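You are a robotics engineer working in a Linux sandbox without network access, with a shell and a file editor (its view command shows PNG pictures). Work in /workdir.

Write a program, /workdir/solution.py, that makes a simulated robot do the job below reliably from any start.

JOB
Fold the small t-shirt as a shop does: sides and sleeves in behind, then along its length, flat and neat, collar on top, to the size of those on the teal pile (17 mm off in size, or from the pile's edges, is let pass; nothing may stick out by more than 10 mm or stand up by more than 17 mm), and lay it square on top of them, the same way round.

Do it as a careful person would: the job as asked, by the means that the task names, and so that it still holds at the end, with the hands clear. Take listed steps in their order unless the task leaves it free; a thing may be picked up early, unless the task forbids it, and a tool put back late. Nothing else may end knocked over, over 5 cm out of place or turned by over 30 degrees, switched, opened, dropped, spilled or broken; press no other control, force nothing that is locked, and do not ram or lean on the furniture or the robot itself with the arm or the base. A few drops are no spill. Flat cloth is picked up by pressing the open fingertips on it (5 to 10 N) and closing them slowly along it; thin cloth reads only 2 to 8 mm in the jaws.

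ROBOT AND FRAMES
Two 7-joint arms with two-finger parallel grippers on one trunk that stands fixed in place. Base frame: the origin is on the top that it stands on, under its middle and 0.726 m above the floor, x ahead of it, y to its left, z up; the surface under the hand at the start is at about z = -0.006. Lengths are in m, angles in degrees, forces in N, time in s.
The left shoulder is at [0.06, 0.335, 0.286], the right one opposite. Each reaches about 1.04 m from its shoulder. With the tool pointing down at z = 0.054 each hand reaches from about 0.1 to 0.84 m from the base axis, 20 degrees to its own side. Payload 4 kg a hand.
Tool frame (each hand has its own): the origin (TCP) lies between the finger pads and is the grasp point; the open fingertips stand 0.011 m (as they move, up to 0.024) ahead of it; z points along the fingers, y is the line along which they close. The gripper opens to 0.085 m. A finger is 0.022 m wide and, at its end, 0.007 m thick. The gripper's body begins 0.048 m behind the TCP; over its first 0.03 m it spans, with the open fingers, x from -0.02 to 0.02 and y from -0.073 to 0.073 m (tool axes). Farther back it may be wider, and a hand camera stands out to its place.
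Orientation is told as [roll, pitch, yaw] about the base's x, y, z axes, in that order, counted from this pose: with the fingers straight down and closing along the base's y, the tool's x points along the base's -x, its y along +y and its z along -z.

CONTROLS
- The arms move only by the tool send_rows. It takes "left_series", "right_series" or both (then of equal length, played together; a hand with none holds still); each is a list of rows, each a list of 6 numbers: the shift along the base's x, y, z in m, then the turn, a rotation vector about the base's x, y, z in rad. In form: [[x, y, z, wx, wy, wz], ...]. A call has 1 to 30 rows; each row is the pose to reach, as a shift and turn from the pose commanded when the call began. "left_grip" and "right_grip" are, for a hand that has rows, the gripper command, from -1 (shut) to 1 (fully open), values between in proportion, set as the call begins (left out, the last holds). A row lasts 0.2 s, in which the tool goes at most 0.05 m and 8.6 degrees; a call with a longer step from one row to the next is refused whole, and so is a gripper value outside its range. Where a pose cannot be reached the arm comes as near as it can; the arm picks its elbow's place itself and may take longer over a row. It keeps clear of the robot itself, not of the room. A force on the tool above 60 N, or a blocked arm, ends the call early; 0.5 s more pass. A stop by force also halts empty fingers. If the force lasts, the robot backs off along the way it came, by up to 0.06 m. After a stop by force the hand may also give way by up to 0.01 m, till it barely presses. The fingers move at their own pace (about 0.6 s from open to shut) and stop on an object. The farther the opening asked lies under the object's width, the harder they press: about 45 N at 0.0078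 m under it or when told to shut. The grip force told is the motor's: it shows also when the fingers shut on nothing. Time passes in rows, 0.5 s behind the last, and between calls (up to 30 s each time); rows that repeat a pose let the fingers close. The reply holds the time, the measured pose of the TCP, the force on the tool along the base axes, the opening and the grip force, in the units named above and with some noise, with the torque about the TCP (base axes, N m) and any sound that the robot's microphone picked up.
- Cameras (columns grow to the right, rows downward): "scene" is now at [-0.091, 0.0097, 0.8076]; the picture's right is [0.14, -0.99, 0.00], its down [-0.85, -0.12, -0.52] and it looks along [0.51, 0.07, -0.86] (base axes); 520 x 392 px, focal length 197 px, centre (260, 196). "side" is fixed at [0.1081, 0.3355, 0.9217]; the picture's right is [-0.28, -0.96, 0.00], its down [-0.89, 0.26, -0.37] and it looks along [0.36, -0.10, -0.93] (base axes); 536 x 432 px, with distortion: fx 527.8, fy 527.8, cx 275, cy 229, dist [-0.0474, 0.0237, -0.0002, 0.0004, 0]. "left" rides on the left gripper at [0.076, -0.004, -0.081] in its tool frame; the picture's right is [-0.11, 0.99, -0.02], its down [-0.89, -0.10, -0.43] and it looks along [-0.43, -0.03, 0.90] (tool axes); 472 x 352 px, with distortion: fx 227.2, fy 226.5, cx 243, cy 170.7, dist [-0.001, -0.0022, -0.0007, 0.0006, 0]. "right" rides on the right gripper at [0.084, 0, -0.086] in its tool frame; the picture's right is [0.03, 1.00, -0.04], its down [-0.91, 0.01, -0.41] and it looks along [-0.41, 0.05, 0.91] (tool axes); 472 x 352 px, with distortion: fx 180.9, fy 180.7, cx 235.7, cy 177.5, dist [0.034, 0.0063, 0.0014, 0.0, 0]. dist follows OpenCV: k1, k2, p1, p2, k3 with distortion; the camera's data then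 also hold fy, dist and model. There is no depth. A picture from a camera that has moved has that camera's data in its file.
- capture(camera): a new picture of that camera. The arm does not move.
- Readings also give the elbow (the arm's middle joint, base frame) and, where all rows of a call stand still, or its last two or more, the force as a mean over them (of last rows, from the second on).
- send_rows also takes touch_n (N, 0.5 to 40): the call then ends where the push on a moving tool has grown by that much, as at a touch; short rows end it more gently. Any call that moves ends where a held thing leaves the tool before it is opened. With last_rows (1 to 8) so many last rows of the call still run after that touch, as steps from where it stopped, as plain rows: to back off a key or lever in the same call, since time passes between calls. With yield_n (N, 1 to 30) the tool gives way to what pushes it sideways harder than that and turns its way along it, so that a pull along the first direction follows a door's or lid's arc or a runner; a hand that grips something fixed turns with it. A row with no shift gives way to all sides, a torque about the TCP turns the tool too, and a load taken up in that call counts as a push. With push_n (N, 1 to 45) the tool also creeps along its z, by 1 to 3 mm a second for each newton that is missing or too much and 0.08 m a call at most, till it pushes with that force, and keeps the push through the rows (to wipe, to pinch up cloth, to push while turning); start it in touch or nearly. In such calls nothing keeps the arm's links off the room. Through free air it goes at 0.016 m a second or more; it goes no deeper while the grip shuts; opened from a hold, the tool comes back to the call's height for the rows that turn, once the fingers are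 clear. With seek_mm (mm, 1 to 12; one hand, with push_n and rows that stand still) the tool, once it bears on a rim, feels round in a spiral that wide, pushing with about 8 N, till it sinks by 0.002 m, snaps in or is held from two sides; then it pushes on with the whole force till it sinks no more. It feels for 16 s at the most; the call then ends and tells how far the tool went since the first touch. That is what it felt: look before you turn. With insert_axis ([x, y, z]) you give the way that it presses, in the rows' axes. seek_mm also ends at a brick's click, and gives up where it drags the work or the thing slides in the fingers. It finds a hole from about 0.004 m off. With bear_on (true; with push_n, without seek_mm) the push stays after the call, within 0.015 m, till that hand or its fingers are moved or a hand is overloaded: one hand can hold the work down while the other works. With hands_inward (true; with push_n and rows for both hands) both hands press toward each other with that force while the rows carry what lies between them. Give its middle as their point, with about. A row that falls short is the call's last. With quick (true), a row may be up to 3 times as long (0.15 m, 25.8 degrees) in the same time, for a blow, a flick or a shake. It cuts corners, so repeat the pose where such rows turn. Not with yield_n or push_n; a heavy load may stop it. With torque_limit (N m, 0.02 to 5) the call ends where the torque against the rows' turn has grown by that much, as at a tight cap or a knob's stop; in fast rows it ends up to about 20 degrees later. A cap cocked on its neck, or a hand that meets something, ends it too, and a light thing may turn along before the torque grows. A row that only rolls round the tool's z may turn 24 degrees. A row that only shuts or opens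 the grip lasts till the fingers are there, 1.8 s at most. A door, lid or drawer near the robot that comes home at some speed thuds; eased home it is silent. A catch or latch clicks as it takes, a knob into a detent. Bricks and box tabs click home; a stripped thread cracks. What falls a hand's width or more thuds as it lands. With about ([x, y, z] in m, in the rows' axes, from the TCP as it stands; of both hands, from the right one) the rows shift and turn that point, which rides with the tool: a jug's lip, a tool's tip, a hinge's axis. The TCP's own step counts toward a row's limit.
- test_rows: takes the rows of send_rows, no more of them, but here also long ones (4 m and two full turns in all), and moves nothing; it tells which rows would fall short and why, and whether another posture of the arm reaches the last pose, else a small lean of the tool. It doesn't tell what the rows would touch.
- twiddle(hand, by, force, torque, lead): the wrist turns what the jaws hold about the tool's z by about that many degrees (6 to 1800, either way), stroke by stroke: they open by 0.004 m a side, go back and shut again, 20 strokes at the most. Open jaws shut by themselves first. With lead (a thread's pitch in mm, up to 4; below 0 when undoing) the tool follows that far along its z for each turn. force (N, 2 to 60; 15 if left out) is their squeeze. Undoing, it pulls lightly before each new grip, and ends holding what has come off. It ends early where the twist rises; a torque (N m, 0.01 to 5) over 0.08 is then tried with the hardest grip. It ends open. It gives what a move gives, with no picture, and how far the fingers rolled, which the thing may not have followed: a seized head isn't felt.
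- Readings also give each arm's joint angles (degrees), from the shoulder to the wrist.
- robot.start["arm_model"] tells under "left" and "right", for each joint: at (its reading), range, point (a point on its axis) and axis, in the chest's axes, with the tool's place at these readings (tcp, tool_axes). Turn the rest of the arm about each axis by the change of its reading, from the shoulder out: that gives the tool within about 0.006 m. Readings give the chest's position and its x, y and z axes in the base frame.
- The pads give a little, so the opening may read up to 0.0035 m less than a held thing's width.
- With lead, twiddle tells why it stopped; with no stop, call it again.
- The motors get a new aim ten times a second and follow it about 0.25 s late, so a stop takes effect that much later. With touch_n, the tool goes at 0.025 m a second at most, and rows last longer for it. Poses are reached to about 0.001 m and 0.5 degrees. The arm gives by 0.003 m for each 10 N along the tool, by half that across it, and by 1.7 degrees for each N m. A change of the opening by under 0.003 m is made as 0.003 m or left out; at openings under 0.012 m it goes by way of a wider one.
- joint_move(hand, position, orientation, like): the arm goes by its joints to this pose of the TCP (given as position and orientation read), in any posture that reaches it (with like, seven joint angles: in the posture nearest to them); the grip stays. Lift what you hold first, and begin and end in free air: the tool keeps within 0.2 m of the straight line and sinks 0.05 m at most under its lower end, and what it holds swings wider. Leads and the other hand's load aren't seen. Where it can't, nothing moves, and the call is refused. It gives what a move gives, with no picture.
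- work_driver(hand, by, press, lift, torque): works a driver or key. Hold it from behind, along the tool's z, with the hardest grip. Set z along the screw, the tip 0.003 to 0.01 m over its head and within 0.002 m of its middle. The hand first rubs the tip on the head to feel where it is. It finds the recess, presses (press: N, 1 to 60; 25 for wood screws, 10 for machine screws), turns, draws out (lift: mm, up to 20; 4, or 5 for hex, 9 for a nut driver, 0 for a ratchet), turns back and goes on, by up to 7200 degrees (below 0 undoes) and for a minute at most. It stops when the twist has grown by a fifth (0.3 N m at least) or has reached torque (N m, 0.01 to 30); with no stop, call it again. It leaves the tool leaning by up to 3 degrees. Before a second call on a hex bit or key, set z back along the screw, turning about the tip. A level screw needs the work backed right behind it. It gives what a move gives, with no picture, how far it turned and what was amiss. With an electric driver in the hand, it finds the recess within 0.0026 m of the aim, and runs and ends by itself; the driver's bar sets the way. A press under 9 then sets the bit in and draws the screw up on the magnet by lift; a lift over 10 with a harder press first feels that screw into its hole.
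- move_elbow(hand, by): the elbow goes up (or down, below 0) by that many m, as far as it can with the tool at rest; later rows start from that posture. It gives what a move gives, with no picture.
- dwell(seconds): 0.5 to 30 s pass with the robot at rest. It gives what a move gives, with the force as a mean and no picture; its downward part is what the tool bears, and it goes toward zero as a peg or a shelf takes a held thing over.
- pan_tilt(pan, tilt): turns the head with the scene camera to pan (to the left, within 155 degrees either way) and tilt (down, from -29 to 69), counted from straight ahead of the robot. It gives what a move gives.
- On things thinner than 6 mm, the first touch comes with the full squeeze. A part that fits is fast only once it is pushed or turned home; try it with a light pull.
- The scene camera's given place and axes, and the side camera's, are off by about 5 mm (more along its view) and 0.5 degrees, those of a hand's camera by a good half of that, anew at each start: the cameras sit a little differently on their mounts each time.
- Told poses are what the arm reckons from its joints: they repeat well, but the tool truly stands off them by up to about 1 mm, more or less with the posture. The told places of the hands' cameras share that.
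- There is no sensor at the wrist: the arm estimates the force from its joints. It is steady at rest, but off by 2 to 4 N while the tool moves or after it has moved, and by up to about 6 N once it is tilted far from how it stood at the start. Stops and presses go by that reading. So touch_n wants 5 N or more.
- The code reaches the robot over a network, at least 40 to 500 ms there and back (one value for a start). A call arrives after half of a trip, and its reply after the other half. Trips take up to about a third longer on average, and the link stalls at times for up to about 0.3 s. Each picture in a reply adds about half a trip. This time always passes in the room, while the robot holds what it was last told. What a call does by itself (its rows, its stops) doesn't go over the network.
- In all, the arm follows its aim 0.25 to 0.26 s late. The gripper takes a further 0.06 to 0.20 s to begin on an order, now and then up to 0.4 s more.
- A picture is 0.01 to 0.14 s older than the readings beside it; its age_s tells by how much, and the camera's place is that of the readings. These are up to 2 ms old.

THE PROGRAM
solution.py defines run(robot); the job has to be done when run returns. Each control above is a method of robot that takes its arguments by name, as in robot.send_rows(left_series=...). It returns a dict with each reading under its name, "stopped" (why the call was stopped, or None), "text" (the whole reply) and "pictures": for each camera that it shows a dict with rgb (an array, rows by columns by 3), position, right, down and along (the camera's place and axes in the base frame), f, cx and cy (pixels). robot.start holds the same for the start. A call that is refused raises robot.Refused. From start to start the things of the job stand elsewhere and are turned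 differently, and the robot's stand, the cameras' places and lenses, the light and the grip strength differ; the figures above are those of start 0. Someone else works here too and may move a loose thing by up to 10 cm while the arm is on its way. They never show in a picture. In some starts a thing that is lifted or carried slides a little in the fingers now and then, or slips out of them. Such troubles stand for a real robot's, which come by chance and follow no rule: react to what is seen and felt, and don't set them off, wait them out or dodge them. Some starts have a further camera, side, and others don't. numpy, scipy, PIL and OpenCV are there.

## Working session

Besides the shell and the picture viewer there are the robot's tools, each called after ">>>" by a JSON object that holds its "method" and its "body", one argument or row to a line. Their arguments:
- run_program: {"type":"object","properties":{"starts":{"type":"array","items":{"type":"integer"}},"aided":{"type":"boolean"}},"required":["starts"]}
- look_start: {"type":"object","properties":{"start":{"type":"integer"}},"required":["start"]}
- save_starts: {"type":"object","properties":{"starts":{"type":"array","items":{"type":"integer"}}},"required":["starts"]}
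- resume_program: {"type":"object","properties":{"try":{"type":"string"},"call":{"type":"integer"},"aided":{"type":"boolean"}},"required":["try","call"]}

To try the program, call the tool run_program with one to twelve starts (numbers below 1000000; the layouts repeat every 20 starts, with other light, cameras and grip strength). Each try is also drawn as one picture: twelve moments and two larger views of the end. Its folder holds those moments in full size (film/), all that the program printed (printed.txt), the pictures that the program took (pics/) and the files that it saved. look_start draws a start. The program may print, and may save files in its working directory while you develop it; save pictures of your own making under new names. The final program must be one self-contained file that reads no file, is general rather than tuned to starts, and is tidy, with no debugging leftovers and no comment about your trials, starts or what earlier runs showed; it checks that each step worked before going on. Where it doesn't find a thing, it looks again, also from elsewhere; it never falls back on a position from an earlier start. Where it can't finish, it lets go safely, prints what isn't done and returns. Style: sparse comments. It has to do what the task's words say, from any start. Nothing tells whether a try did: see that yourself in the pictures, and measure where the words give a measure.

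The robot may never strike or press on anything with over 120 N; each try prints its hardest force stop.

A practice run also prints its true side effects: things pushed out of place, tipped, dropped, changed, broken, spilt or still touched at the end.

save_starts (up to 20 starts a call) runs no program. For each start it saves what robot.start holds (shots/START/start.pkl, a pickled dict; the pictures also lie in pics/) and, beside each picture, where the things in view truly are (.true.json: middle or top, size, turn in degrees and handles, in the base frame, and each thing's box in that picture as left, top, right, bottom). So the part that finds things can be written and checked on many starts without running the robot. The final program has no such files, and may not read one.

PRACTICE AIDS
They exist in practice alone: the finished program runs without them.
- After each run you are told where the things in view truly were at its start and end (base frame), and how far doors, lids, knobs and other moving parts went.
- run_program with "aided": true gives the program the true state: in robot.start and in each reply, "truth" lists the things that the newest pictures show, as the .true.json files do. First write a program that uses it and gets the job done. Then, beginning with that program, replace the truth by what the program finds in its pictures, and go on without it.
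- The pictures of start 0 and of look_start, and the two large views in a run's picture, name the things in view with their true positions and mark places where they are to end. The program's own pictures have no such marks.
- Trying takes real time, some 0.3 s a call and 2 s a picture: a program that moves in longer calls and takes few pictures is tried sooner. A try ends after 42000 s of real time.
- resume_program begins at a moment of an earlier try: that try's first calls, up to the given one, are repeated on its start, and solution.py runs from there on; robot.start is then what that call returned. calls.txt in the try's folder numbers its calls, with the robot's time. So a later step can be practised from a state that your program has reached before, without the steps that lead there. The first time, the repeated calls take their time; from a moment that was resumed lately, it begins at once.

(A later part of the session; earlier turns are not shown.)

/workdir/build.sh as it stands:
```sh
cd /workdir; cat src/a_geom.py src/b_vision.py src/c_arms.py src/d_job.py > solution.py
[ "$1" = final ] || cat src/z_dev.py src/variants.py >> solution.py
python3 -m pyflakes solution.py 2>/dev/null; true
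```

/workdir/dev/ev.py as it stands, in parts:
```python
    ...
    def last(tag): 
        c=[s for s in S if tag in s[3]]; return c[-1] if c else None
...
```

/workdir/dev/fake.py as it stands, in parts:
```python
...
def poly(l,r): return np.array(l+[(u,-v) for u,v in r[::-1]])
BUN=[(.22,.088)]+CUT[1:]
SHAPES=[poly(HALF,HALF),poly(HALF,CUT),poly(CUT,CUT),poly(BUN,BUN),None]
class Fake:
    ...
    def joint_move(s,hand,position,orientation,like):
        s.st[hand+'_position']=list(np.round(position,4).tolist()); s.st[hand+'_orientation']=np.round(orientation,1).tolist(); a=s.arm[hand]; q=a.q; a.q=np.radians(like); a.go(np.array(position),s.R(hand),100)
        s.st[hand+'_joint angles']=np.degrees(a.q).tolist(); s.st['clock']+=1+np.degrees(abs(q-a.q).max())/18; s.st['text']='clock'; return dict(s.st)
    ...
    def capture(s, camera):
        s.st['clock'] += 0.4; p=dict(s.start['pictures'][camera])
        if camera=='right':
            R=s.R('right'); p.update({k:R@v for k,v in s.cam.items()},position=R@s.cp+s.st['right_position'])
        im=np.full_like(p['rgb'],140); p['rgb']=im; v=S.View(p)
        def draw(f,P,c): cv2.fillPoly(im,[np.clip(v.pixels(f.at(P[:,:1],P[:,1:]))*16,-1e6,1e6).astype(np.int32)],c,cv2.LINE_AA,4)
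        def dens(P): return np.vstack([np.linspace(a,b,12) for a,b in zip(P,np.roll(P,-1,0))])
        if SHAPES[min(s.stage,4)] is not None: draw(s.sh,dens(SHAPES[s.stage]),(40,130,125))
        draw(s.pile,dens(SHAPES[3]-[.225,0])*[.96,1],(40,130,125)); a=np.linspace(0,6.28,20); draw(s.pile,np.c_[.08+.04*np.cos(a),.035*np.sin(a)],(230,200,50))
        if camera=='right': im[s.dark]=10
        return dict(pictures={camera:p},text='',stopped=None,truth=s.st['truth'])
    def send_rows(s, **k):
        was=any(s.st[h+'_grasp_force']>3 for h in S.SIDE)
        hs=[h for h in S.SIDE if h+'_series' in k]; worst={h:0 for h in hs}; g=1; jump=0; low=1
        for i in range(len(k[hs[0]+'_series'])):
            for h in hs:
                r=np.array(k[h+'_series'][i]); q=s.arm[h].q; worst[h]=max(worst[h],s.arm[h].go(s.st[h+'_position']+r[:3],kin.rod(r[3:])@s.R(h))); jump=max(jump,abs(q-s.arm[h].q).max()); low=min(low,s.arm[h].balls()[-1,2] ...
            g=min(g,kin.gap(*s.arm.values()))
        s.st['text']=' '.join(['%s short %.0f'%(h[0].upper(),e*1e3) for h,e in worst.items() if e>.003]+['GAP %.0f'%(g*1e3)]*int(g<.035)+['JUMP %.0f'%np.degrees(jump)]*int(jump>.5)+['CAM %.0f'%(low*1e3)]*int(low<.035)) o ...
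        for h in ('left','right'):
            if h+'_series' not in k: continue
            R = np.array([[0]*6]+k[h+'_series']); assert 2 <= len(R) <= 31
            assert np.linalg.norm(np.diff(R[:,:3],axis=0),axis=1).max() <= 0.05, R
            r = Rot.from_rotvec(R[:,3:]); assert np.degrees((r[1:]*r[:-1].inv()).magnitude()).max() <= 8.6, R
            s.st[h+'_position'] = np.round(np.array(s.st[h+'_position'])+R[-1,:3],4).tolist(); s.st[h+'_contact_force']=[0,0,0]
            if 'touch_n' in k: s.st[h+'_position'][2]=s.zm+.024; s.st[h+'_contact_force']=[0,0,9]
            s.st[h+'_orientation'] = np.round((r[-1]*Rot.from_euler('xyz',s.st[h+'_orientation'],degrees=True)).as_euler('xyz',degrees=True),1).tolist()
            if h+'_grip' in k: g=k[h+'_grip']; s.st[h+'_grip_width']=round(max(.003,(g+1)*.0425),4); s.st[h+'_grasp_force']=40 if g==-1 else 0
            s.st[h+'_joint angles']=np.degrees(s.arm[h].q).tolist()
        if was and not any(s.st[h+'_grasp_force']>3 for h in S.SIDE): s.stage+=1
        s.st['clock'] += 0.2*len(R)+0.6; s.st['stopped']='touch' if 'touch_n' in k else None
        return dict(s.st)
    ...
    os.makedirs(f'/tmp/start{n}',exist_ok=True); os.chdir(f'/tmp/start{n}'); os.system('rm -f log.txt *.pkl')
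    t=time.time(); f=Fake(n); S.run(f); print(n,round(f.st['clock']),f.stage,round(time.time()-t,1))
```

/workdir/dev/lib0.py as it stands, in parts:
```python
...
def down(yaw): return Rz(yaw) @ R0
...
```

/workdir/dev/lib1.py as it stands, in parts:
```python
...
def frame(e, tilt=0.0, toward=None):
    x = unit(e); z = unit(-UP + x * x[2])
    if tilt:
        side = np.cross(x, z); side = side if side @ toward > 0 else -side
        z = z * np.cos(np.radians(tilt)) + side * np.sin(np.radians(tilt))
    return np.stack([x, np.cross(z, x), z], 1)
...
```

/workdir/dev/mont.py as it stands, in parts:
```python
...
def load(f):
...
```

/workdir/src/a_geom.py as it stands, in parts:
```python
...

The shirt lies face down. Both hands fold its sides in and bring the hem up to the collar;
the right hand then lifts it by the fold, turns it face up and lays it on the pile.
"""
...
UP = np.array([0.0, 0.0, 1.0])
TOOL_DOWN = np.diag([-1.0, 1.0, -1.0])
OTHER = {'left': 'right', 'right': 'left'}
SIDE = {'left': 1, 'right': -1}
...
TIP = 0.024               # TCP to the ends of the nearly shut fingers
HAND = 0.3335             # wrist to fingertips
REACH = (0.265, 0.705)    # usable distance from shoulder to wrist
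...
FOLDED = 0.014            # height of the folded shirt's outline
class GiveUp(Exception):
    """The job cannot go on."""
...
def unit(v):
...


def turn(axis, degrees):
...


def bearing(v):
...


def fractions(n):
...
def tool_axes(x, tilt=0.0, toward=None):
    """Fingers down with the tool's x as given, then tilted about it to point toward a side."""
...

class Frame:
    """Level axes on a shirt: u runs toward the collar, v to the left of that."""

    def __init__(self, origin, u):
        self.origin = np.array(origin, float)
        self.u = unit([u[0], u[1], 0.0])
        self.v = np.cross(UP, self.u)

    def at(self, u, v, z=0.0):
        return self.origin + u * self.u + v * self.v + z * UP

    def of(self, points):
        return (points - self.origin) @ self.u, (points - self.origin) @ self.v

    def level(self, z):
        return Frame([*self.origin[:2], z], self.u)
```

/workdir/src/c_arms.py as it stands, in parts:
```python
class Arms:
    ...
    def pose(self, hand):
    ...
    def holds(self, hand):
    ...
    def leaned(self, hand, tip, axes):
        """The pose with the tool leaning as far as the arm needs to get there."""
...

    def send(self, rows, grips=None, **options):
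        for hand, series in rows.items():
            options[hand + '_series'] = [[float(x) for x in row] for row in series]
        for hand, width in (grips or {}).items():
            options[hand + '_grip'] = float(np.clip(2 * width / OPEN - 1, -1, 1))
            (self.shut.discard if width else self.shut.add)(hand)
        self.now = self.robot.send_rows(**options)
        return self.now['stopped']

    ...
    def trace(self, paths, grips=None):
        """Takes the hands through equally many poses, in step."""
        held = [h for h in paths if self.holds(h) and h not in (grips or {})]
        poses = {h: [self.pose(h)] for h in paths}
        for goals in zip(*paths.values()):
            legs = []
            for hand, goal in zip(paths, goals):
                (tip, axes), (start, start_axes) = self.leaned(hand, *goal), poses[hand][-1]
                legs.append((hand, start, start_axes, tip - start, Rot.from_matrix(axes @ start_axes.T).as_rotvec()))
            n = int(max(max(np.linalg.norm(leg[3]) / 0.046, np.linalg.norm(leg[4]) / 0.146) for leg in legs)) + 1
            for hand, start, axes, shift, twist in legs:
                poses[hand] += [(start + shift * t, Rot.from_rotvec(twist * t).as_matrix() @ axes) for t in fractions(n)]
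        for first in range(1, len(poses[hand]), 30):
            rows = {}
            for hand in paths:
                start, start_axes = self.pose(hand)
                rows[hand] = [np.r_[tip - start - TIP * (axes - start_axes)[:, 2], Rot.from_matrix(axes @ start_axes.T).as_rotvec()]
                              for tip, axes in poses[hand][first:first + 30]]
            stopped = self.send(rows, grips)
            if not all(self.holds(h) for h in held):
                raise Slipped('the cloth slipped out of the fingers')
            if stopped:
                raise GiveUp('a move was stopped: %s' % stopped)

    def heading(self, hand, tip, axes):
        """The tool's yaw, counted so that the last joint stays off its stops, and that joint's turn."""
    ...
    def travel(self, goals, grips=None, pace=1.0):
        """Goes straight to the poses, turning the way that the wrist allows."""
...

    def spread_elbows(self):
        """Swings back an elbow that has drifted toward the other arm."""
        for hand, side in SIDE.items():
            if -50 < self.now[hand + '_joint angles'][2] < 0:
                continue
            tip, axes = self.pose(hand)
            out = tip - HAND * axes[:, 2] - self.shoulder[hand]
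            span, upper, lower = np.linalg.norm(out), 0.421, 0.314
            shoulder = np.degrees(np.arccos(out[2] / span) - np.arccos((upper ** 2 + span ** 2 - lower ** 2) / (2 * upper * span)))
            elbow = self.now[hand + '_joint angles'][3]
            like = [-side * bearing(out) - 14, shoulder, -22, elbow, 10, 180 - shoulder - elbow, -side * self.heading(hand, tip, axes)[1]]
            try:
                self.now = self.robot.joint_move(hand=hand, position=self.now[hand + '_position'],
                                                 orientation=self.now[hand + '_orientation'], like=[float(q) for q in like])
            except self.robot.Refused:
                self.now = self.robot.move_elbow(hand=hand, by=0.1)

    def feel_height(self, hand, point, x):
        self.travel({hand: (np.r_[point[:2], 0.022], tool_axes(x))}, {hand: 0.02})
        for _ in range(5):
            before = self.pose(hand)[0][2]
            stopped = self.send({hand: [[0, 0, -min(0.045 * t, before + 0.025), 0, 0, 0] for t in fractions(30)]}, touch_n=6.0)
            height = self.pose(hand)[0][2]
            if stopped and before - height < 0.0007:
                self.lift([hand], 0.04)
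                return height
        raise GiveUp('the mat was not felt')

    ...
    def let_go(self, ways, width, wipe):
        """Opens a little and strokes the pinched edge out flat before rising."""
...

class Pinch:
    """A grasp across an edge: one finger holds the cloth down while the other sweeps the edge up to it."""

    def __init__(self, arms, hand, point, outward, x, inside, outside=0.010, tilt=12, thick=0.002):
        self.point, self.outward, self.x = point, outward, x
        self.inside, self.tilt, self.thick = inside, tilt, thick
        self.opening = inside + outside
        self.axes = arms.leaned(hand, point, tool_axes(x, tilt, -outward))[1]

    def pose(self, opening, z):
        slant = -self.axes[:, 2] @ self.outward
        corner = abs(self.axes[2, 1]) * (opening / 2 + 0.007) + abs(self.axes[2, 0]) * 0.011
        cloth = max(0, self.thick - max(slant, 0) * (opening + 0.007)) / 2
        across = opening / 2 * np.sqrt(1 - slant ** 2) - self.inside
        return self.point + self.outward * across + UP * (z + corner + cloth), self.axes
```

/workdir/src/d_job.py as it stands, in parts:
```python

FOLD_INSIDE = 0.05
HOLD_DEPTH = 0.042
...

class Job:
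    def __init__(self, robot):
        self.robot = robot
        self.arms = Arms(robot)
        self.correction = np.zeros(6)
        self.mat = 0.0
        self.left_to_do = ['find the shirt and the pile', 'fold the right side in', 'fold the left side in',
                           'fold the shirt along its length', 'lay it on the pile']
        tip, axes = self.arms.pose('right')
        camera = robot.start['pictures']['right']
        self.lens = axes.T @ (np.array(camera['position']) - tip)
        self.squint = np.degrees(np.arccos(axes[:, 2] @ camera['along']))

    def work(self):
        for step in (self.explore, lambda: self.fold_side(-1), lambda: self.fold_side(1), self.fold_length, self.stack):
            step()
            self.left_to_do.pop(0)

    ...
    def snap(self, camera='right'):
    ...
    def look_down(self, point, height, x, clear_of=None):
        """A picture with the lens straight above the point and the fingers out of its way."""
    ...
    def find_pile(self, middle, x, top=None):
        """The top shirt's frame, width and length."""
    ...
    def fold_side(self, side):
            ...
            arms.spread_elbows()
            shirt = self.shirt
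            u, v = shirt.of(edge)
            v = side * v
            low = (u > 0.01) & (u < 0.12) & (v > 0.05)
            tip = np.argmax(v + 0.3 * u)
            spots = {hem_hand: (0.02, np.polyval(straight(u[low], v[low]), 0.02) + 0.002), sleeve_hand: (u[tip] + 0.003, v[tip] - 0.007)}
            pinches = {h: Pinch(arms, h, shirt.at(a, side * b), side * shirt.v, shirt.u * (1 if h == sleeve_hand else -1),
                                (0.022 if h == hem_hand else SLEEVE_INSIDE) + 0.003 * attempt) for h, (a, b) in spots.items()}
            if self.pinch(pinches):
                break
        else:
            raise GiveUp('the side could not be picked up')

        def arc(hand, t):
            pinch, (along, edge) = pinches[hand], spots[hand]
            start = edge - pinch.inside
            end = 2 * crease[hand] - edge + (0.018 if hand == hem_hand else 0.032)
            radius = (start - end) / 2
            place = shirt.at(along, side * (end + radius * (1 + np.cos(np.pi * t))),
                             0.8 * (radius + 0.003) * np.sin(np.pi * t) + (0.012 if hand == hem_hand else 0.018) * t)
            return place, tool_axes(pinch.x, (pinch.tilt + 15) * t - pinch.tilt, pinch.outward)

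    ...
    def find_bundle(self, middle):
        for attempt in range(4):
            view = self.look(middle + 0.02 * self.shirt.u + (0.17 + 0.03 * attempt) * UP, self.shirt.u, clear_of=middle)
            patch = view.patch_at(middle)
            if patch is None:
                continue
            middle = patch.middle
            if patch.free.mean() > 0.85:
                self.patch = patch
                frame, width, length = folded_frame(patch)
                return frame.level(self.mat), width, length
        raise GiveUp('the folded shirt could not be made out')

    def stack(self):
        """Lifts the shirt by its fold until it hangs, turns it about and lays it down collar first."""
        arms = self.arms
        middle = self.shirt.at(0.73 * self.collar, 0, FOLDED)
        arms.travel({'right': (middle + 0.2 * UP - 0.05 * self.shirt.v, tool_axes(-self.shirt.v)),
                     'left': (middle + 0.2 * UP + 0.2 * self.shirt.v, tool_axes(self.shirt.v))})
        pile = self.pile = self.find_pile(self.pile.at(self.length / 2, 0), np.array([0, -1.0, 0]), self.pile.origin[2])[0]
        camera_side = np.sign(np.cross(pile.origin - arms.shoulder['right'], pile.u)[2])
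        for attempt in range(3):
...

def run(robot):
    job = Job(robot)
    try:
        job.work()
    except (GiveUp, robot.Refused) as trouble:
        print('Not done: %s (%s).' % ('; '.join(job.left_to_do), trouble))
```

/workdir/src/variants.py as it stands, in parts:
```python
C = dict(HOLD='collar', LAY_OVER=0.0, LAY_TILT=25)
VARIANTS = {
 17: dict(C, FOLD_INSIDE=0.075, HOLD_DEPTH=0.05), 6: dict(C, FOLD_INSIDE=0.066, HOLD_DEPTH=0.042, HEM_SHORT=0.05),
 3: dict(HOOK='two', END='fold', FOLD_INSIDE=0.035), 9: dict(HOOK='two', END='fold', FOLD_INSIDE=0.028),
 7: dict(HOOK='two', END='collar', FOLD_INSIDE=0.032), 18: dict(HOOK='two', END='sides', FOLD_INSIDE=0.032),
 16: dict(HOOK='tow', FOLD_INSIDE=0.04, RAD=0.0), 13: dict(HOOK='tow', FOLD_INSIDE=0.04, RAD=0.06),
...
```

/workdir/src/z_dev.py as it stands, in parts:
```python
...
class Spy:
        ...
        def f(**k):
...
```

```bash
cd /workdir && cp -r src src_onehand && python3 - <<'E'
p='src/a_geom.py'; s=open(p).read()
s=s.replace('''The shirt lies face down. Both hands fold its sides in and bring the hem up to the collar;
the right hand then lifts it by the fold, turns it face up and lays it on the pile.''','''The shirt lies face down. Both hands fold its sides in and bring the hem up to the collar. The right
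hand turns it about on the mat; both lift it by the fold and lay it face up on the pile.''')
s=s.replace('''

class Frame:''','''

def pointing(z, edge):
    """Fingers pointing along z and closing across an edge that runs toward the camera's side."""
    z = unit(z)
    y = unit(np.cross(z, edge))
    return np.stack([np.cross(y, z), y, z], 1)


class Frame:''')
open(p,'w').write(s)

p='src/c_arms.py'; s=open(p).read()
a=s.index("    def spread_elbows"); b=s.index("    def feel_height")
s=s[:a]+'''    def settle(self, hand, tip, axes):
        """Goes to a pose by the joints, with the elbow up and a little outward."""
        side, out = SIDE[hand], tip - HAND * axes[:, 2] - self.shoulder[hand]
        span, upper, lower = np.linalg.norm(out), 0.421, 0.314
        slope, raised, elbow = np.degrees(np.arccos(np.clip([out[2] / span, (upper ** 2 + span ** 2 - lower ** 2) / (2 * upper * span),
                                                             (span ** 2 - upper ** 2 - lower ** 2) / (2 * upper * lower)], -1, 1)))
        like = [-side * bearing(out) - 14, slope - raised, -22, elbow, 10, 180 - slope + raised - elbow, -side * self.heading(hand, tip, axes)[1]]
        try:
            self.now = self.robot.joint_move(hand=hand, position=(tip - TIP * axes[:, 2]).tolist(), like=[float(q) for q in like],
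                                             orientation=Rot.from_matrix(axes @ TOOL_DOWN.T).as_euler('xyz', degrees=True).tolist())
        except self.robot.Refused:
            self.now = self.robot.move_elbow(hand=hand, by=0.1)

    def spread_elbows(self):
        """Swings back an elbow that has drifted, or a wrist that has flipped."""
        for hand in SIDE:
            joints = self.now[hand + '_joint angles']
            if not -50 < joints[2] < 0 or joints[5] < 0:
                self.settle(hand, *self.pose(hand))

'''+s[b:]
s=s.replace('''

class Pinch:''','''
    def carry(self, paths, turn_back_before):
        """Traces the paths with cloth in hand. After an early slip, lays it back and returns False."""
        try:
            self.trace(paths)
        except Slipped:
            gaps = sum(np.linalg.norm([tip - self.pose(h)[0] for tip, _ in path], axis=1) for h, path in paths.items())
            k = int(gaps.argmin())
            early = k < turn_back_before * len(gaps)
            self.shut.clear()
            self.trace({h: path[k::-1] if early else path[k:] for h, path in paths.items()})
            return not early
        return True


class Pinch:''')
s=s.replace('''            if not all(self.holds(h) for h in held):
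                raise Slipped''','''            if not all(self.holds(h) for h in held) or 'left the tool' in (stopped or ''):
                raise Slipped''') if False else s
open(p,'w').write(s)

p='src/d_job.py'; s=open(p).read()
a=s.index("FOLD_INSIDE = "); b=s.index("\n\nclass Job")
s=s[:a]+'''FOLD_INSIDE = 0.032
TOW_INSIDE = 0.036
LAY_OVER = 0.005
LAY_END = 0.018
LAY_TILT = 30
HANG_TILT = 30
HEM_SHORT = 0.032
SHOULDER_HALF = 0.003
HEM_HALF = -0.012
HEM_YAW = 20
HEM_INSIDE = 0.026
CORNER_INSIDE = 0.028
SLEEVE_INSIDE = 0.024
CORNER = 0.025
SPREAD = 0.0
'''+s[b:]
s=s.replace("'fold the shirt along its length', 'lay it on the pile']","'fold the shirt along its length', 'turn it about', 'lay it on the pile']").replace("self.fold_length, self.stack)","self.fold_length, self.turn_about, self.stack)")
s=s.replace("(0.022 if h == hem_hand else SLEEVE_INSIDE)","(CORNER_INSIDE if h == hem_hand else SLEEVE_INSIDE)").replace("(0.018 if hand == hem_hand else 0.032)","pinch.inside + (-0.005 if hand == hem_hand else 0.008)").replace("(pinch.tilt + 15) * t","(pinch.tilt + (4 if hand == hem_hand else 15)) * t")
a=s.index("    def stack(self):"); b=s.index("\n\ndef run(")
s=s[:a]+'''    def turn_about(self):
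        """Tows the folded shirt round on the mat until its fold points away from the robot."""
        arms = self.arms
        bundle, width, length = self.find_bundle(self.shirt.at(0.73 * self.collar, 0, FOLDED))
        for attempt in range(4):
            angle = -bearing(-bundle.u) % 360 + 8
            pinch = Pinch(arms, 'right', bundle.origin, -bundle.u, -bundle.v, TOW_INSIDE, outside=0.014, thick=0.008)
            if self.pinch({'right': pinch}):
                tip, axes = arms.pose('right')
                hub = np.r_[0.42, np.clip(self.shirt.at(0.2, 0)[1], -0.1, 0.1), self.mat + 0.012]
                start = hub - 0.11 * bundle.u
                path = [(tip + (start - tip) * t, axes) for t in fractions(6)]
                path += [(hub + turn(UP, a) @ (start - hub), turn(UP, a) @ axes) for a in angle * fractions(24)]
                try:
                    arms.trace({'right': path})
                except Slipped:
                    pass
                arms.let_go({'right': -np.cross(UP, arms.pose('right')[1][:, 0])}, 0.03, 0.03)
                bundle, width, length = self.find_bundle(hub)
            else:
                bundle, width, length = self.find_bundle(self.patch.middle)
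            if abs(bearing(-bundle.u)) < 40:
                return
        raise GiveUp('the folded shirt could not be turned')

    def stack(self):
        """Lifts the shirt by the corners of its fold until it hangs, and lays it on the pile collar first."""
        arms = self.arms
        pile = self.pile = self.find_pile(self.pile.at(self.length / 2, 0), np.array([0, -1.0, 0]), self.pile.origin[2])[0]
        stretch = arms.leaned('left', pile.at(0.03, 0.06, 0.02), tool_axes(pile.v, LAY_TILT, pile.u))[1]
        lean = {'left': np.clip(-stretch[:, 2] @ pile.v, 0.15, 0.4), 'right': 0.1}
        for attempt in range(3):
            bundle, width, length = self.find_bundle(self.patch.middle) if attempt else self.bundle
            pinches = {h: Pinch(arms, h, bundle.at(0, -side * (width / 2 - CORNER)), -bundle.u, -side * bundle.v - lean[h] * UP,
                                FOLD_INSIDE, outside=0.014, tilt=10, thick=0.008) for h, side in SIDE.items()}
            arms.travel({h: p.pose(p.opening, 0.2) for h, p in pinches.items() if h == 'right'})
            arms.spread_elbows()
            if not self.pinch(pinches):
                continue
            left, right = (arms.pose(h)[0] for h in SIDE)
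            half, hang = np.linalg.norm(left - right) / 2 + SPREAD, length - FOLD_INSIDE + 0.005

            def paths(stations):
                """Both hands' poses for each middle, direction that the shirt faces, and tilt of the fingers."""
                poses = {h: [] for h in SIDE}
                for middle, facing, tilt in stations:
                    for hand, side in SIDE.items():
                        out = side * np.cross(UP, facing)
                        tip = middle + half * out
                        wrists = [tip - HAND * unit(tool_axes(out, a, facing)[:, 2] - lean[hand] * out) for a in np.arange(tilt, -25, -1.0)]
                        wrist = next((w for w in wrists if np.linalg.norm(w - arms.shoulder[hand]) > REACH[0] + 0.02), wrists[-1])
                        poses[hand].append((tip, pointing(arms.leaned(hand, tip, pointing(tip - wrist, out))[1][:, 2], out)))
                return poses

            lift = [((left + right) / 2 + bundle.u * 0.5 * hang * t ** 1.5 + (hang + 0.075) * t * UP, -bundle.u, 25 * t - 10)
                    for t in np.sin(np.pi / 2 * fractions(12))]
            if arms.carry(paths(lift), 1.0):
                break
            arms.let_go({h: -bundle.u for h in SIDE}, 0.03, 0.03)
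        else:
            raise GiveUp('the folded shirt could not be picked up')
        collar = (self.length + length) / 2 + 0.003
        over = collar + LAY_OVER
        while np.linalg.norm(pile.at(over + 0.01, half, hang) - arms.shoulder['left']) > REACH[1] + HAND - 0.004:
            over -= 0.002
        start, end, swing = lift[-1][0], pile.at(over + 0.01, 0, hang + 0.045), bearing(pile.u) - bearing(-bundle.u)
        arms.trace(paths([(start + (end - start) * t, turn(UP, swing * t) @ -bundle.u, 15 + (HANG_TILT - 15) * t)
                          for t in (1 - np.cos(np.pi * fractions(22))) / 2]))
        self.snap('scene')
        way = [end, pile.at(over, 0, hang - 0.003), pile.at(collar - hang - 0.006, 0, LAY_END)]
        tips = [a + (b - a) * t for a, b, n in zip(way, way[1:], (5, 20)) for t in fractions(n)]
        arms.trace(paths([(tip, pile.u, HANG_TILT + (LAY_TILT - HANG_TILT) * t) for tip, t in zip(tips, fractions(len(tips)))]))
        self.snap('scene')
        arms.let_go({h: -pile.u for h in SIDE}, 0.032, 0.022)
        arms.travel({'left': (np.array([0.42, 0.22, 0.24]), tool_axes(turn(UP, 70)[:, 0]))})
        self.look_down(pile.at(self.length / 2, 0), 0.3, np.array([0, -1.0, 0]))
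'''+s[b:]
s=s.replace("                return frame.level(self.mat), width, length\n        raise GiveUp('the folded","                self.bundle = frame.level(self.mat), width, length\n                return self.bundle\n        raise GiveUp('the folded")
open(p,'w').write(s)
open('src/variants.py','w').write('''VARIANTS = {
 3: dict(), 9: dict(HEM_HALF=-0.02), 4: dict(HEM_HALF=-0.02), 10: dict(), 13: dict(), 18: dict(HEM_HALF=-0.02),
}
''')
p='dev/fake.py'; s=open(p).read()
s=s.replace("poly(BUN,BUN),None]","poly(BUN,BUN),(poly(BUN,BUN)-[.33,0])@S.turn(S.UP,-165)[:2,:2]+[.24,0],None]").replace("min(s.stage,4)","min(s.stage,5)")
s=s.replace("print(n,round(f.st['clock']),f.stage,round(time.time()-t,1))","print(n,round(f.st['clock']),f.stage,[l[5:].strip().replace('/trace','').replace('/travel','') for l in open('log.txt') if l.startswith('NOTE')])").replace("int(g<.035)","int(g<.02)")
open(p,'w').write(s)
E
sh build.sh; nproc; for s in 0 1 2 3 4 6 7 8 9 10 11 12 13 14 15 16 17 18 19; do echo $s; done | OMP_NUM_THREADS=1 xargs -P4 -n5 python3 dev/fake.py
```

```text
2
16 172 5 []
17 177 5 ["40 fold_length/survey/look ['GAP 18']"]
18 175 5 ["73 stack ['GAP -11']", "74 stack ['GAP -70 JUMP 47 CAM 29']", "76 stack/let_go/grip ['GAP -49 CAM 29']", "77 stack/let_go ['GAP -48 CAM 25']", "78 stack ['GAP -75 JUMP 42']"]
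19 177 5 ["74 stack ['GAP -38 JUMP 34 CAM 28']", "75 stack ['GAP -78 CAM 23']", "77 stack/let_go/grip ['GAP -61 CAM 23']", "78 stack/let_go ['GAP -59 CAM 19']", "79 stack ['GAP -75 JUMP 45']"]
0 175 5 []
1 175 5 []
2 179 5 ["30 fold_side/pinch ['GAP 9']", "32 fold_side/pinch ['GAP 6']", "33 fold_side/pinch ['GAP 9']", "34 fold_side/pinch ['GAP 13']", "35 fold_side/pinch ['GAP 16']", "36 fold_side ['GAP 17']", "41 fold_length/pinch ['GAP 1']", "43 fold_length/pinch ['GAP 0']", "44 fold_length/pinch ['GAP -2']", "45 fold_length/pinch ['GAP -5']", "46 fold_length/pinch ['GAP -8']", "47 fold_length ['GAP 13']"]
3 173 5 []
4 172 5 []
FAILED ['turn it about'] GiveUp('the folded shirt could not be turned')
6 140 3 []
7 175 5 []
8 171 5 []
9 173 5 []
10 174 5 ["18 fold_side/pinch ['GAP 12']", "20 fold_side/pinch ['GAP 16']", "24 fold_side ['GAP 14']"]
11 177 5 ["40 fold_length/survey/look ['GAP 8']"]
12 170 5 ["37 fold_length/survey/look ['GAP 11']"]
13 173 5 []
14 175 5 ["80 stack/look_down/look ['JUMP 32']"]
15 180 5 ["73 stack ['L short 20 JUMP 38']", "75 stack ['L short 87']", "77 stack/let_go/grip ['L short 83']", "78 stack/let_go ['L short 80']", "79 stack ['L short 40']"]
```

```bash
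cd /workdir && for s in 18 15 10; do grep 'stack' /tmp/start$s/log.txt | grep -v 'SNAP\|pinch [lr]\|grip\|NOTE' | sed -e 's/F=\[[^]]*\]//' -e 's/ w=.* q=/ /' -e 's/\/trace//' -e 's/\/travel//'| cut -c1-170; echo; done; tail -12 /tmp/start6/log.txt | head -4 | cut -c1-200
```

```text
[61] t=133.8 stack/find_pile/look_down/look r p=[0.2755, -0.4066, 0.2132] o=[-0.0, 11.2, 90.0]  [-51, -5, -42, 131, 10, 52, -87] 
[63] t=136.8 stack r p=[0.5124, -0.1097, 0.2328] o=[10.0, -5.7, 74.3]  [-4, 41, -46, 75, 17, 77, -143] 
[64] t=139.4 stack/pinch l p=[0.549, 0.0205, 0.0837] o=[-10.0, -15.6, -105.7]  [9, 58, -32, 65, 10, 68, -106] 
[64] t=139.4 stack/pinch r p=[0.5124, -0.1097, 0.0828] o=[10.0, -5.7, 74.3]  [-3, 51, -41, 87, 23, 57, -146] 
[66] t=141.8 stack/pinch l p=[0.549, 0.0205, 0.0322] o=[-10.0, -15.6, -105.7]  [10, 62, -31, 66, 11, 63, -105] 
[66] t=141.8 stack/pinch r p=[0.5124, -0.1097, 0.0313] o=[10.0, -5.7, 74.3]  [-2, 55, -38, 88, 26, 51, -146] 
[70] t=148.0 stack/carry l p=[0.4233, 0.0561, 0.3052] o=[15.5, -15.1, -109.8]  [-8, 13, -44, 101, -2, 51, -106] 
[70] t=148.0 stack/carry r p=[0.3864, -0.0742, 0.306] o=[-15.1, -5.5, 75.8]  [7, 10, -46, 101, 21, 62, -165] 
[71] t=153.2 stack l p=[0.3928, -0.3889, 0.296] o=[27.4, -19.0, -96.5]  [66, 54, -21, 35, 39, 68, -170] 
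[71] t=153.2 stack r p=[0.3981, -0.5264, 0.2966] o=[-30.1, -4.9, 96.0]  [-25, 2, 28, 115, -36, 56, -14] 
[73] t=160.4 stack l p=[0.198, -0.3889, 0.0796] o=[76.6, -19.3, -137.8]  [127, 82, 53, 97, -48, -29, -139] 
[73] t=160.4 stack r p=[0.2158, -0.5364, 0.098] o=[-8.5, -5.6, 94.0]  [-34, 20, 39, 138, -40, 37, 20] 
[74] t=162.6 stack l p=[0.1596, -0.4028, 0.0528] o=[81.0, -4.5, -104.6]  [115, 93, 35, 34, -133, -75, -33] 
[74] t=162.6 stack r p=[0.1895, -0.5378, 0.0729] o=[0.0, -5.7, 93.1]  [-30, 26, 41, 138, -36, 33, 14] 
[77] t=165.8 stack/let_go l p=[0.1376, -0.404, 0.1328] o=[81.0, -4.5, -104.6]  [118, 85, 35, 39, -133, -76, -29] 
[77] t=165.8 stack/let_go r p=[0.1675, -0.539, 0.1529] o=[0.0, -5.7, 93.1]  [-18, 11, 56, 133, -14, 47, -3] 
[78] t=169.8 stack l p=[0.42, 0.22, 0.264] o=[0.0, -0.0, -110.0]  [-1, 13, -22, 101, -175, -67, 87] 
[79] t=171.6 stack/look_down/look r p=[0.2757, -0.4063, 0.2332] o=[0.0, 11.2, 90.0]  [14, -8, 17, 129, 16, 59, -96] 

[63] t=141.1 stack/find_pile/look_down/look r p=[0.5013, -0.3447, 0.2167] o=[0.0, 12.3, 90.0]  [-8, 25, -20, 95, 23, 66, -111] 
[65] t=143.9 stack r p=[0.5338, -0.0191, 0.2328] o=[10.0, -5.7, 84.0]  [16, 45, -26, 58, 7, 84, -132] 
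[66] t=146.3 stack/pinch l p=[0.5481, 0.1183, 0.0839] o=[-10.0, -21.8, -96.0]  [-3, 52, -26, 79, -3, 59, -96] 
[66] t=146.3 stack/pinch r p=[0.5338, -0.0191, 0.0828] o=[10.0, -5.7, 84.0]  [16, 53, -24, 71, 10, 63, -132] 
[68] t=148.7 stack/pinch l p=[0.5481, 0.1183, 0.0324] o=[-10.0, -21.8, -96.0]  [-3, 57, -26, 80, -2, 54, -94] 
[68] t=148.7 stack/pinch r p=[0.5338, -0.0191, 0.0313] o=[10.0, -5.7, 84.0]  [16, 58, -23, 72, 11, 58, -132] 
[72] t=154.9 stack/carry l p=[0.4176, 0.132, 0.3062] o=[16.1, -21.0, -101.9]  [-24, 4, -40, 110, -21, 51, -86] 
[72] t=154.9 stack/carry r p=[0.4028, -0.0056, 0.3077] o=[-15.1, -5.5, 85.5]  [31, 15, -23, 93, 18, 62, -155] 
[73] t=160.1 stack l p=[0.4971, -0.2618, 0.2983] o=[29.3, -28.8, -44.2]  [88, 78, 124, 45, -79, 91, -175] 
[73] t=160.1 stack r p=[0.6198, -0.3338, 0.3007] o=[-30.1, -4.9, 153.8]  [-32, 36, -29, 70, -14, 73, -15] 
[75] t=166.3 stack l p=[0.3952, -0.4458, 0.0723] o=[-9.6, -30.7, -24.1]  [98, 81, 82, 60, -94, 52, -175] 
[75] t=166.3 stack r p=[0.5119, -0.5278, 0.0727] o=[-30.1, -4.9, 153.8]  [-56, 52, -26, 87, -10, 55, 16] 
[78] t=169.5 stack/let_go l p=[0.3853, -0.463, 0.1517] o=[-15.1, -31.7, -23.8]  [98, 75, 84, 59, -94, 55, -175] 
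[78] t=169.5 stack/let_go r p=[0.5012, -0.547, 0.1527] o=[-30.1, -4.9, 153.8]  [-58, 45, -27, 83, -11, 66, 14] 
[79] t=173.5 stack l p=[0.42, 0.22, 0.264] o=[0.0, 0.0, -110.0]  [75, 39, 97, 103, -39, 85, -41] 
[80] t=176.3 stack/look_down/look r p=[0.5014, -0.3441, 0.2367] o=[-0.0, 12.3, 90.0]  [5, 22, -2, 93, 14, 67, -103] 

[64] t=136.7 stack/find_pile/look_down/look r p=[0.4696, -0.4879, 0.2127] o=[0.0, 15.3, 90.0]  [-30, 23, -26, 100, 29, 60, -100] 
[66] t=139.5 stack r p=[0.5842, -0.1566, 0.2308] o=[10.0, -5.7, 89.3]  [0, 47, -33, 57, 14, 88, -117] 
[67] t=142.1 stack/pinch l p=[0.5858, -0.0235, 0.0812] o=[-10.0, -8.5, -90.7]  [22, 61, -17, 51, 3, 74, -120] 
[67] t=142.1 stack/pinch r p=[0.5842, -0.1566, 0.0808] o=[10.0, -5.7, 89.3]  [-1, 55, -30, 70, 17, 68, -117] 
[69] t=144.5 stack/pinch l p=[0.5858, -0.0235, 0.0297] o=[-10.0, -8.5, -90.7]  [22, 65, -17, 53, 3, 68, -119] 
[69] t=144.5 stack/pinch r p=[0.5842, -0.1566, 0.0293] o=[10.0, -5.7, 89.3]  [0, 59, -29, 72, 19, 62, -118] 
[73] t=150.7 stack/carry l p=[0.4544, -0.0219, 0.304] o=[15.2, -8.2, -92.9]  [34, 20, -14, 86, 11, 58, -139] 
[73] t=150.7 stack/carry r p=[0.4529, -0.1551, 0.3042] o=[-15.1, -5.5, 90.8]  [-9, 9, -39, 101, 10, 56, -123] 
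[74] t=155.9 stack l p=[0.5925, -0.521, 0.2822] o=[78.9, -7.4, -144.9]  [63, 71, 17, 35, 29, -5, -143] 
[74] t=155.9 stack r p=[0.5376, -0.6517, 0.2983] o=[-30.1, -4.9, 66.7]  [-52, 20, -16, 92, -10, 40, -70] 
[76] t=162.1 stack l p=[0.4066, -0.4387, 0.0705] o=[30.4, -7.4, -120.5]  [69, 71, -7, 36, 28, 48, -145] 
[76] t=162.1 stack r p=[0.3511, -0.56, 0.0724] o=[-20.1, -5.4, 65.8]  [-69, 29, -26, 136, -20, 1, -47] 
[79] t=165.3 stack/let_go l p=[0.3869, -0.429, 0.1505] o=[30.4, -7.4, -120.5]  [70, 63, -8, 38, 27, 53, -145] 
[79] t=165.3 stack/let_go r p=[0.3314, -0.5503, 0.1524] o=[-20.1, -5.4, 65.8]  [-76, 13, -29, 133, -20, 20, -48] 
[80] t=169.1 stack l p=[0.42, 0.22, 0.264] o=[0.0, 0.0, -110.0]  [4, 13, -15, 101, 4, 67, -91] 
[81] t=170.9 stack/look_down/look r p=[0.4696, -0.4881, 0.2327] o=[-0.0, 15.3, 90.0]  [-24, 21, -19, 99, 25, 62, -95] 

[66] SNAP right turn_about/find_bundle/look [0.434, -0.099, -0.001] 0.005
Traceback (most recent call last):
  File "/workdir/solution.py", line 841, in run
    job.work()
```

```bash
cd /workdir && python3 - <<'E'
p='src/c_arms.py'; s=open(p).read()
s=s.replace('''    def send(self''','''    def abreast(self, stations, half, leans):
        """Paths for two hands on one edge. A station is their middle, the way they face and the fingers' wished tilt that way."""
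        lean, tilt = np.meshgrid(np.radians(np.arange(10, 75, 0.5)), np.radians(np.arange(-30, 80, 0.5)))
        parts = np.stack([np.sin(lean), np.cos(lean) * np.sin(tilt), np.cos(lean) * np.cos(tilt)], -1)
        paths = {h: [] for h in SIDE}
        for middle, facing, wish in stations:
            edge, wish = np.cross(facing, UP), np.radians(wish)
            for hand, side in SIDE.items():
                tip = middle - side * half * edge
                fingers = parts @ np.array([side * edge, facing, -UP])
                wrists = tip - HAND * fingers
                span = np.linalg.norm(wrists - self.shoulder[hand], axis=-1)
                room = np.linalg.norm(np.maximum((wrists - self.shoulder[OTHER[hand]]) * [1, side, 0], 0), axis=-1)
                lack = np.maximum.reduce([span - REACH[1], REACH[0] + 0.02 - span, 0.215 - room, 0 * span])
                best = np.unravel_index((1000 * lack + 3 * (lean - np.radians(leans[hand])) ** 2 + (tilt - wish) ** 2).argmin(), lean.shape)
                paths[hand].append((tip, pointing(fingers[best], edge)))
                wish = max(wish, tilt[best])
        return paths

    def send(self''')
open(p,'w').write(s)
p='src/d_job.py'; s=open(p).read()
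a=s.index("        stretch = "); b=s.index("        for attempt in range(3):\n            bundle, width, length = self.find_bundle(self.patch")
s=s[:a]+'''        last = arms.abreast([(pile.at(0.05, 0, 0.04), pile.u, LAY_TILT)], 0.06, LEANS)['left'][0][1]
        leans = dict(LEANS, left=np.clip(np.degrees(np.arcsin(-last[:, 2] @ pile.v)), LEANS['left'], 24))
'''+s[b:]
s=s.replace("-side * bundle.v - lean[h] * UP,","turn(bundle.u, side * leans[h]) @ bundle.v,")
a=s.index("            def paths(stations)"); b=s.index("            lift = [")
s=s[:a-1]+s[b:]
s=s.replace("paths(lift)","arms.abreast(lift, half, leans)").replace("arms.trace(paths([(start","arms.trace(arms.abreast([(start").replace("fractions(22))) / 2]))","fractions(22))) / 2], half, leans))").replace("arms.trace(paths([(tip","arms.trace(arms.abreast([(tip").replace("fractions(len(tips)))]))","fractions(len(tips)))], half, leans))")
s=s.replace("SPREAD = 0.0\n","SPREAD = 0.0\nLEANS = {'left': 17, 'right': 12}\n").replace("tool_axes(turn(UP, 70)[:, 0])","tool_axes(turn(UP, -60)[:, 0])")
open(p,'w').write(s)
E
cat > dev/all.sh <<'E'
cd /workdir; for s in ${@:-0 1 2 3 4 6 7 8 9 10 11 12 13 14 15 16 17 18 19}; do echo $s; done | OMP_NUM_THREADS=1 xargs -P2 -n3 python3 dev/fake.py | sort -n | cut -c1-330
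E
sh build.sh; sh dev/all.sh; grep turn_about /tmp/start6/log.txt | cut -c1-150 | head -8
```

```text
0 177 5 ["80 stack/look_down/look ['JUMP 31']"]
FAILED ['turn it about'] GiveUp('the folded shirt could not be turned')
1 178 5 ["82 stack/look_down/look ['JUMP 37']"]
2 181 5 ["30 fold_side/pinch ['GAP 9']", "32 fold_side/pinch ['GAP 6']", "33 fold_side/pinch ['GAP 9']", "34 fold_side/pinch ['GAP 13']", "35 fold_side/pinch ['GAP 16']", "36 fold_side ['GAP 17']", "41 fold_length/pinch ['GAP 1']", "43 fold_length/pinch ['GAP 0']", "44 fold_length/pinch ['GAP -2']", "45 fold_length/pinch ['GAP -
3 176 5 []
4 174 5 []
6 140 3 []
7 177 5 []
8 173 5 []
9 175 5 []
10 177 5 ["18 fold_side/pinch ['GAP 12']", "20 fold_side/pinch ['GAP 16']", "24 fold_side ['GAP 17']", "26 fold_side/let_go ['GAP 7']", "74 stack ['JUMP 37']"]
11 179 5 ["40 fold_length/survey/look ['GAP 8']"]
12 173 5 ["37 fold_length/survey/look ['GAP 11']"]
13 176 5 ["78 stack/let_go ['GAP 6']"]
14 177 5 ["80 stack/look_down/look ['JUMP 30']"]
15 183 5 []
16 175 5 ["73 stack ['GAP 14 JUMP 48']", "75 stack ['GAP 16 JUMP 33']"]
17 179 5 ["40 fold_length/survey/look ['GAP 18']"]
18 175 5 ["78 stack/look_down/look ['JUMP 30']"]
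19 177 5 []
[49] t=111.2 turn_about/find_bundle/look/travel/trace l p=[0.42, 0.2448, 0.264] o=[0.0, 0.0, -130.0] F=[0, 0, 0] w=0.085 g=0 q=[-15, 14, -35, 101, 9, 
[49] t=111.2 turn_about/find_bundle/look/travel/trace r p=[0.5501, -0.0945, 0.205] o=[-0.0, 0.0, -178.0] F=[0, 0, 0] w=0.085 g=0 q=[4, 43, -42, 73, 28
[50] SNAP right turn_about/find_bundle/look [0.434, -0.099, -0.001] 0.005
[51] t=114.8 turn_about/pinch/travel/trace r p=[0.4327, -0.0986, 0.0771] o=[-12.0, 0.0, 92.1] F=[0, 0, 0] w=0.05 g=0 q=[32, 31, -6, 117, 25, 24, -147]
[52] SNAP right turn_about/pinch/unmoved [0.434, -0.099, -0.001] 0.005
[53] t=118.4 turn_about/find_bundle/look/travel/trace l p=[0.42, 0.245, 0.264] o=[0.0, 0.0, -130.0] F=[0, 0, 0] w=0.085 g=0 q=[-15, 14, -35, 101, 9, 6
[53] t=118.4 turn_about/find_bundle/look/travel/trace r p=[0.5537, -0.0943, 0.205] o=[0.0, 0.0, -178.0] F=[0, 0, 0] w=0.085 g=0 q=[4, 44, -43, 72, 29,
[54] SNAP right turn_about/find_bundle/look [0.434, -0.099, -0.001] 0.005
```

```bash
cd /workdir && for s in 16 13; do grep 'stack' /tmp/start$s/log.txt | grep -v 'SNAP\|pinch\|grip\|NOTE' | sed -e 's/F=\[[^]]*\]//' -e 's/ w=.* q=/ /' -e 's/\/trace//' -e 's/\/travel//'| cut -c1-170 | tail -10; echo; done; python3 - <<'E'
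import pickle,cv2,numpy as np
cv2.imwrite('/workdir/b.png',np.hstack([pickle.load(open(f'/tmp/start6/c0{n}.pkl','rb'))[0]['rgb'][:,:,::-1] for n in (50,52)]))
E
```

```text
[72] t=150.2 stack/carry l p=[0.4603, 0.0472, 0.2999] o=[-15.7, 16.4, 78.9]  [-23, 34, -82, 97, 37, 57, 33] 
[72] t=150.2 stack/carry r p=[0.4442, -0.0906, 0.3004] o=[-15.3, -11.6, 86.5]  [-3, 11, -40, 102, 11, 51, -136] 
[73] t=155.4 stack l p=[0.6029, -0.5036, 0.2765] o=[-81.3, 1.4, 20.3]  [38, 82, -69, 34, 68, 3, 89] 
[73] t=155.4 stack r p=[0.4851, -0.5675, 0.2832] o=[-64.3, -4.4, 36.5]  [-129, -47, -87, 136, 36, -24, -175] 
[75] t=161.6 stack l p=[0.5096, -0.3157, 0.0649] o=[-31.1, 14.7, 18.8]  [26, 82, -75, 51, 60, 52, 88] 
[75] t=161.6 stack r p=[0.3911, -0.387, 0.0685] o=[-7.1, -9.9, 28.7]  [-175, -26, -154, 137, -63, 15, -74] 
[78] t=164.8 stack/let_go l p=[0.4994, -0.2962, 0.1449] o=[-31.1, 14.7, 18.8]  [23, 75, -77, 55, 58, 56, 85] 
[78] t=164.8 stack/let_go r p=[0.3809, -0.3675, 0.1485] o=[-7.1, -9.9, 28.7]  [-146, -15, -126, 132, -29, 30, -110] 
[79] t=168.4 stack l p=[0.42, 0.22, 0.264] o=[0.0, -0.0, 120.0]  [-33, 28, -72, 100, 27, 73, 14] 
[80] t=171.0 stack/look_down/look r p=[0.4956, -0.3926, 0.2237] o=[0.0, 18.3, 90.0]  [-148, -29, -135, 96, -2, 60, -80] 

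[72] t=152.0 stack/carry l p=[0.4529, 0.0884, 0.3071] o=[-16.3, 23.1, 70.0]  [-37, 46, -99, 101, 42, 61, 41] 
[72] t=152.0 stack/carry r p=[0.4196, -0.0494, 0.3086] o=[-15.3, -11.6, 79.7]  [21, 10, -24, 100, 12, 54, -151] 
[73] t=157.2 stack l p=[0.4405, -0.3664, 0.2976] o=[-32.3, 20.6, 65.5]  [44, 55, -59, 52, 67, 60, 17] 
[73] t=157.2 stack r p=[0.4103, -0.5049, 0.2989] o=[-30.6, -10.4, 84.1]  [-9, -1, 39, 118, -35, 50, -31] 
[75] t=163.4 stack l p=[0.2263, -0.3183, 0.0696] o=[-29.1, 27.7, 63.5]  [53, 57, -44, 99, 111, 38, -58] 
[75] t=163.4 stack r p=[0.2036, -0.4659, 0.0729] o=[-1.1, -24.0, 78.5]  [-34, 33, 44, 138, -44, 51, 14] 
[78] t=166.6 stack/let_go l p=[0.2048, -0.3137, 0.1496] o=[-29.1, 27.7, 63.5]  [53, 48, -47, 99, 95, 39, -47] 
[78] t=166.6 stack/let_go r p=[0.1821, -0.4613, 0.1529] o=[-1.1, -24.0, 78.5]  [-26, 17, 55, 134, -26, 62, -1] 
[79] t=170.2 stack l p=[0.42, 0.22, 0.264] o=[-0.0, -0.0, 120.0]  [-35, 34, -82, 100, 35, 78, 6] 
[80] t=172.2 stack/look_down/look r p=[0.3129, -0.3611, 0.2324] o=[-0.0, 18.0, 90.0]  [18, 0, 4, 125, 20, 61, -115] 
```

View /workdir/b.png

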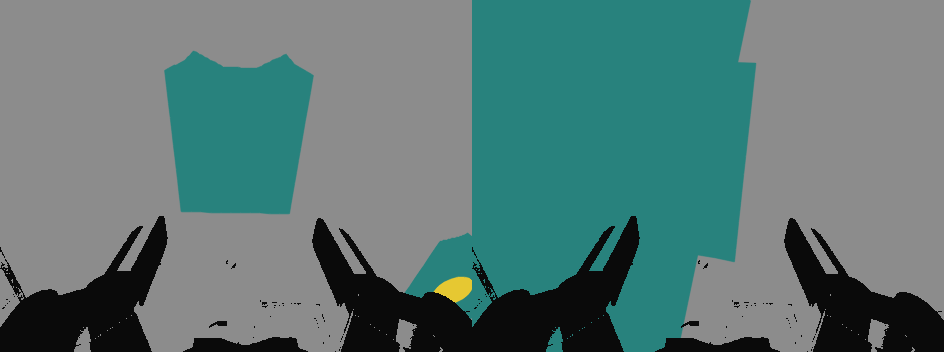

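```bash
cd /workdir && python3 - <<'E'
p='src/c_arms.py'; s=open(p).read()
s=s.replace('''                span = np.linalg.norm(wrists - self.shoulder[hand], axis=-1)
''','''                span, radius = (np.linalg.norm((wrists - self.shoulder[hand])[..., :n], axis=-1) for n in (3, 2))
''').replace("REACH[0] + 0.02 - span","REACH[0] + 0.01 - radius").replace("wish = max(wish, tilt[best])","wish = max(wish, (wish + tilt[best]) / 2)")
open(p,'w').write(s)
p='dev/fake.py'; s=open(p).read()
s=s.replace("        def draw(f,P,c): cv2","        def draw(f,P,c):\n            P=P[(f.at(P[:,:1],P[:,1:])-v.place)@v.axes[:,2]>.03]\n            if len(P)>2: cv2")
open(p,'w').write(s)
E
sh build.sh; sh dev/all.sh 6 16 13 10 17 18
```

```text
6 189 5 ["64 stack ['R short 215']", "80 stack/look_down/look ['JUMP 29']"]
10 177 5 ["18 fold_side/pinch ['GAP 12']", "20 fold_side/pinch ['GAP 16']", "24 fold_side ['GAP 17']", "26 fold_side/let_go ['GAP 7']"]
13 176 5 ["78 stack/let_go ['GAP 7']"]
16 175 5 ["73 stack ['JUMP 76']"]
17 179 5 ["40 fold_length/survey/look ['GAP 18']"]
18 175 5 []
```

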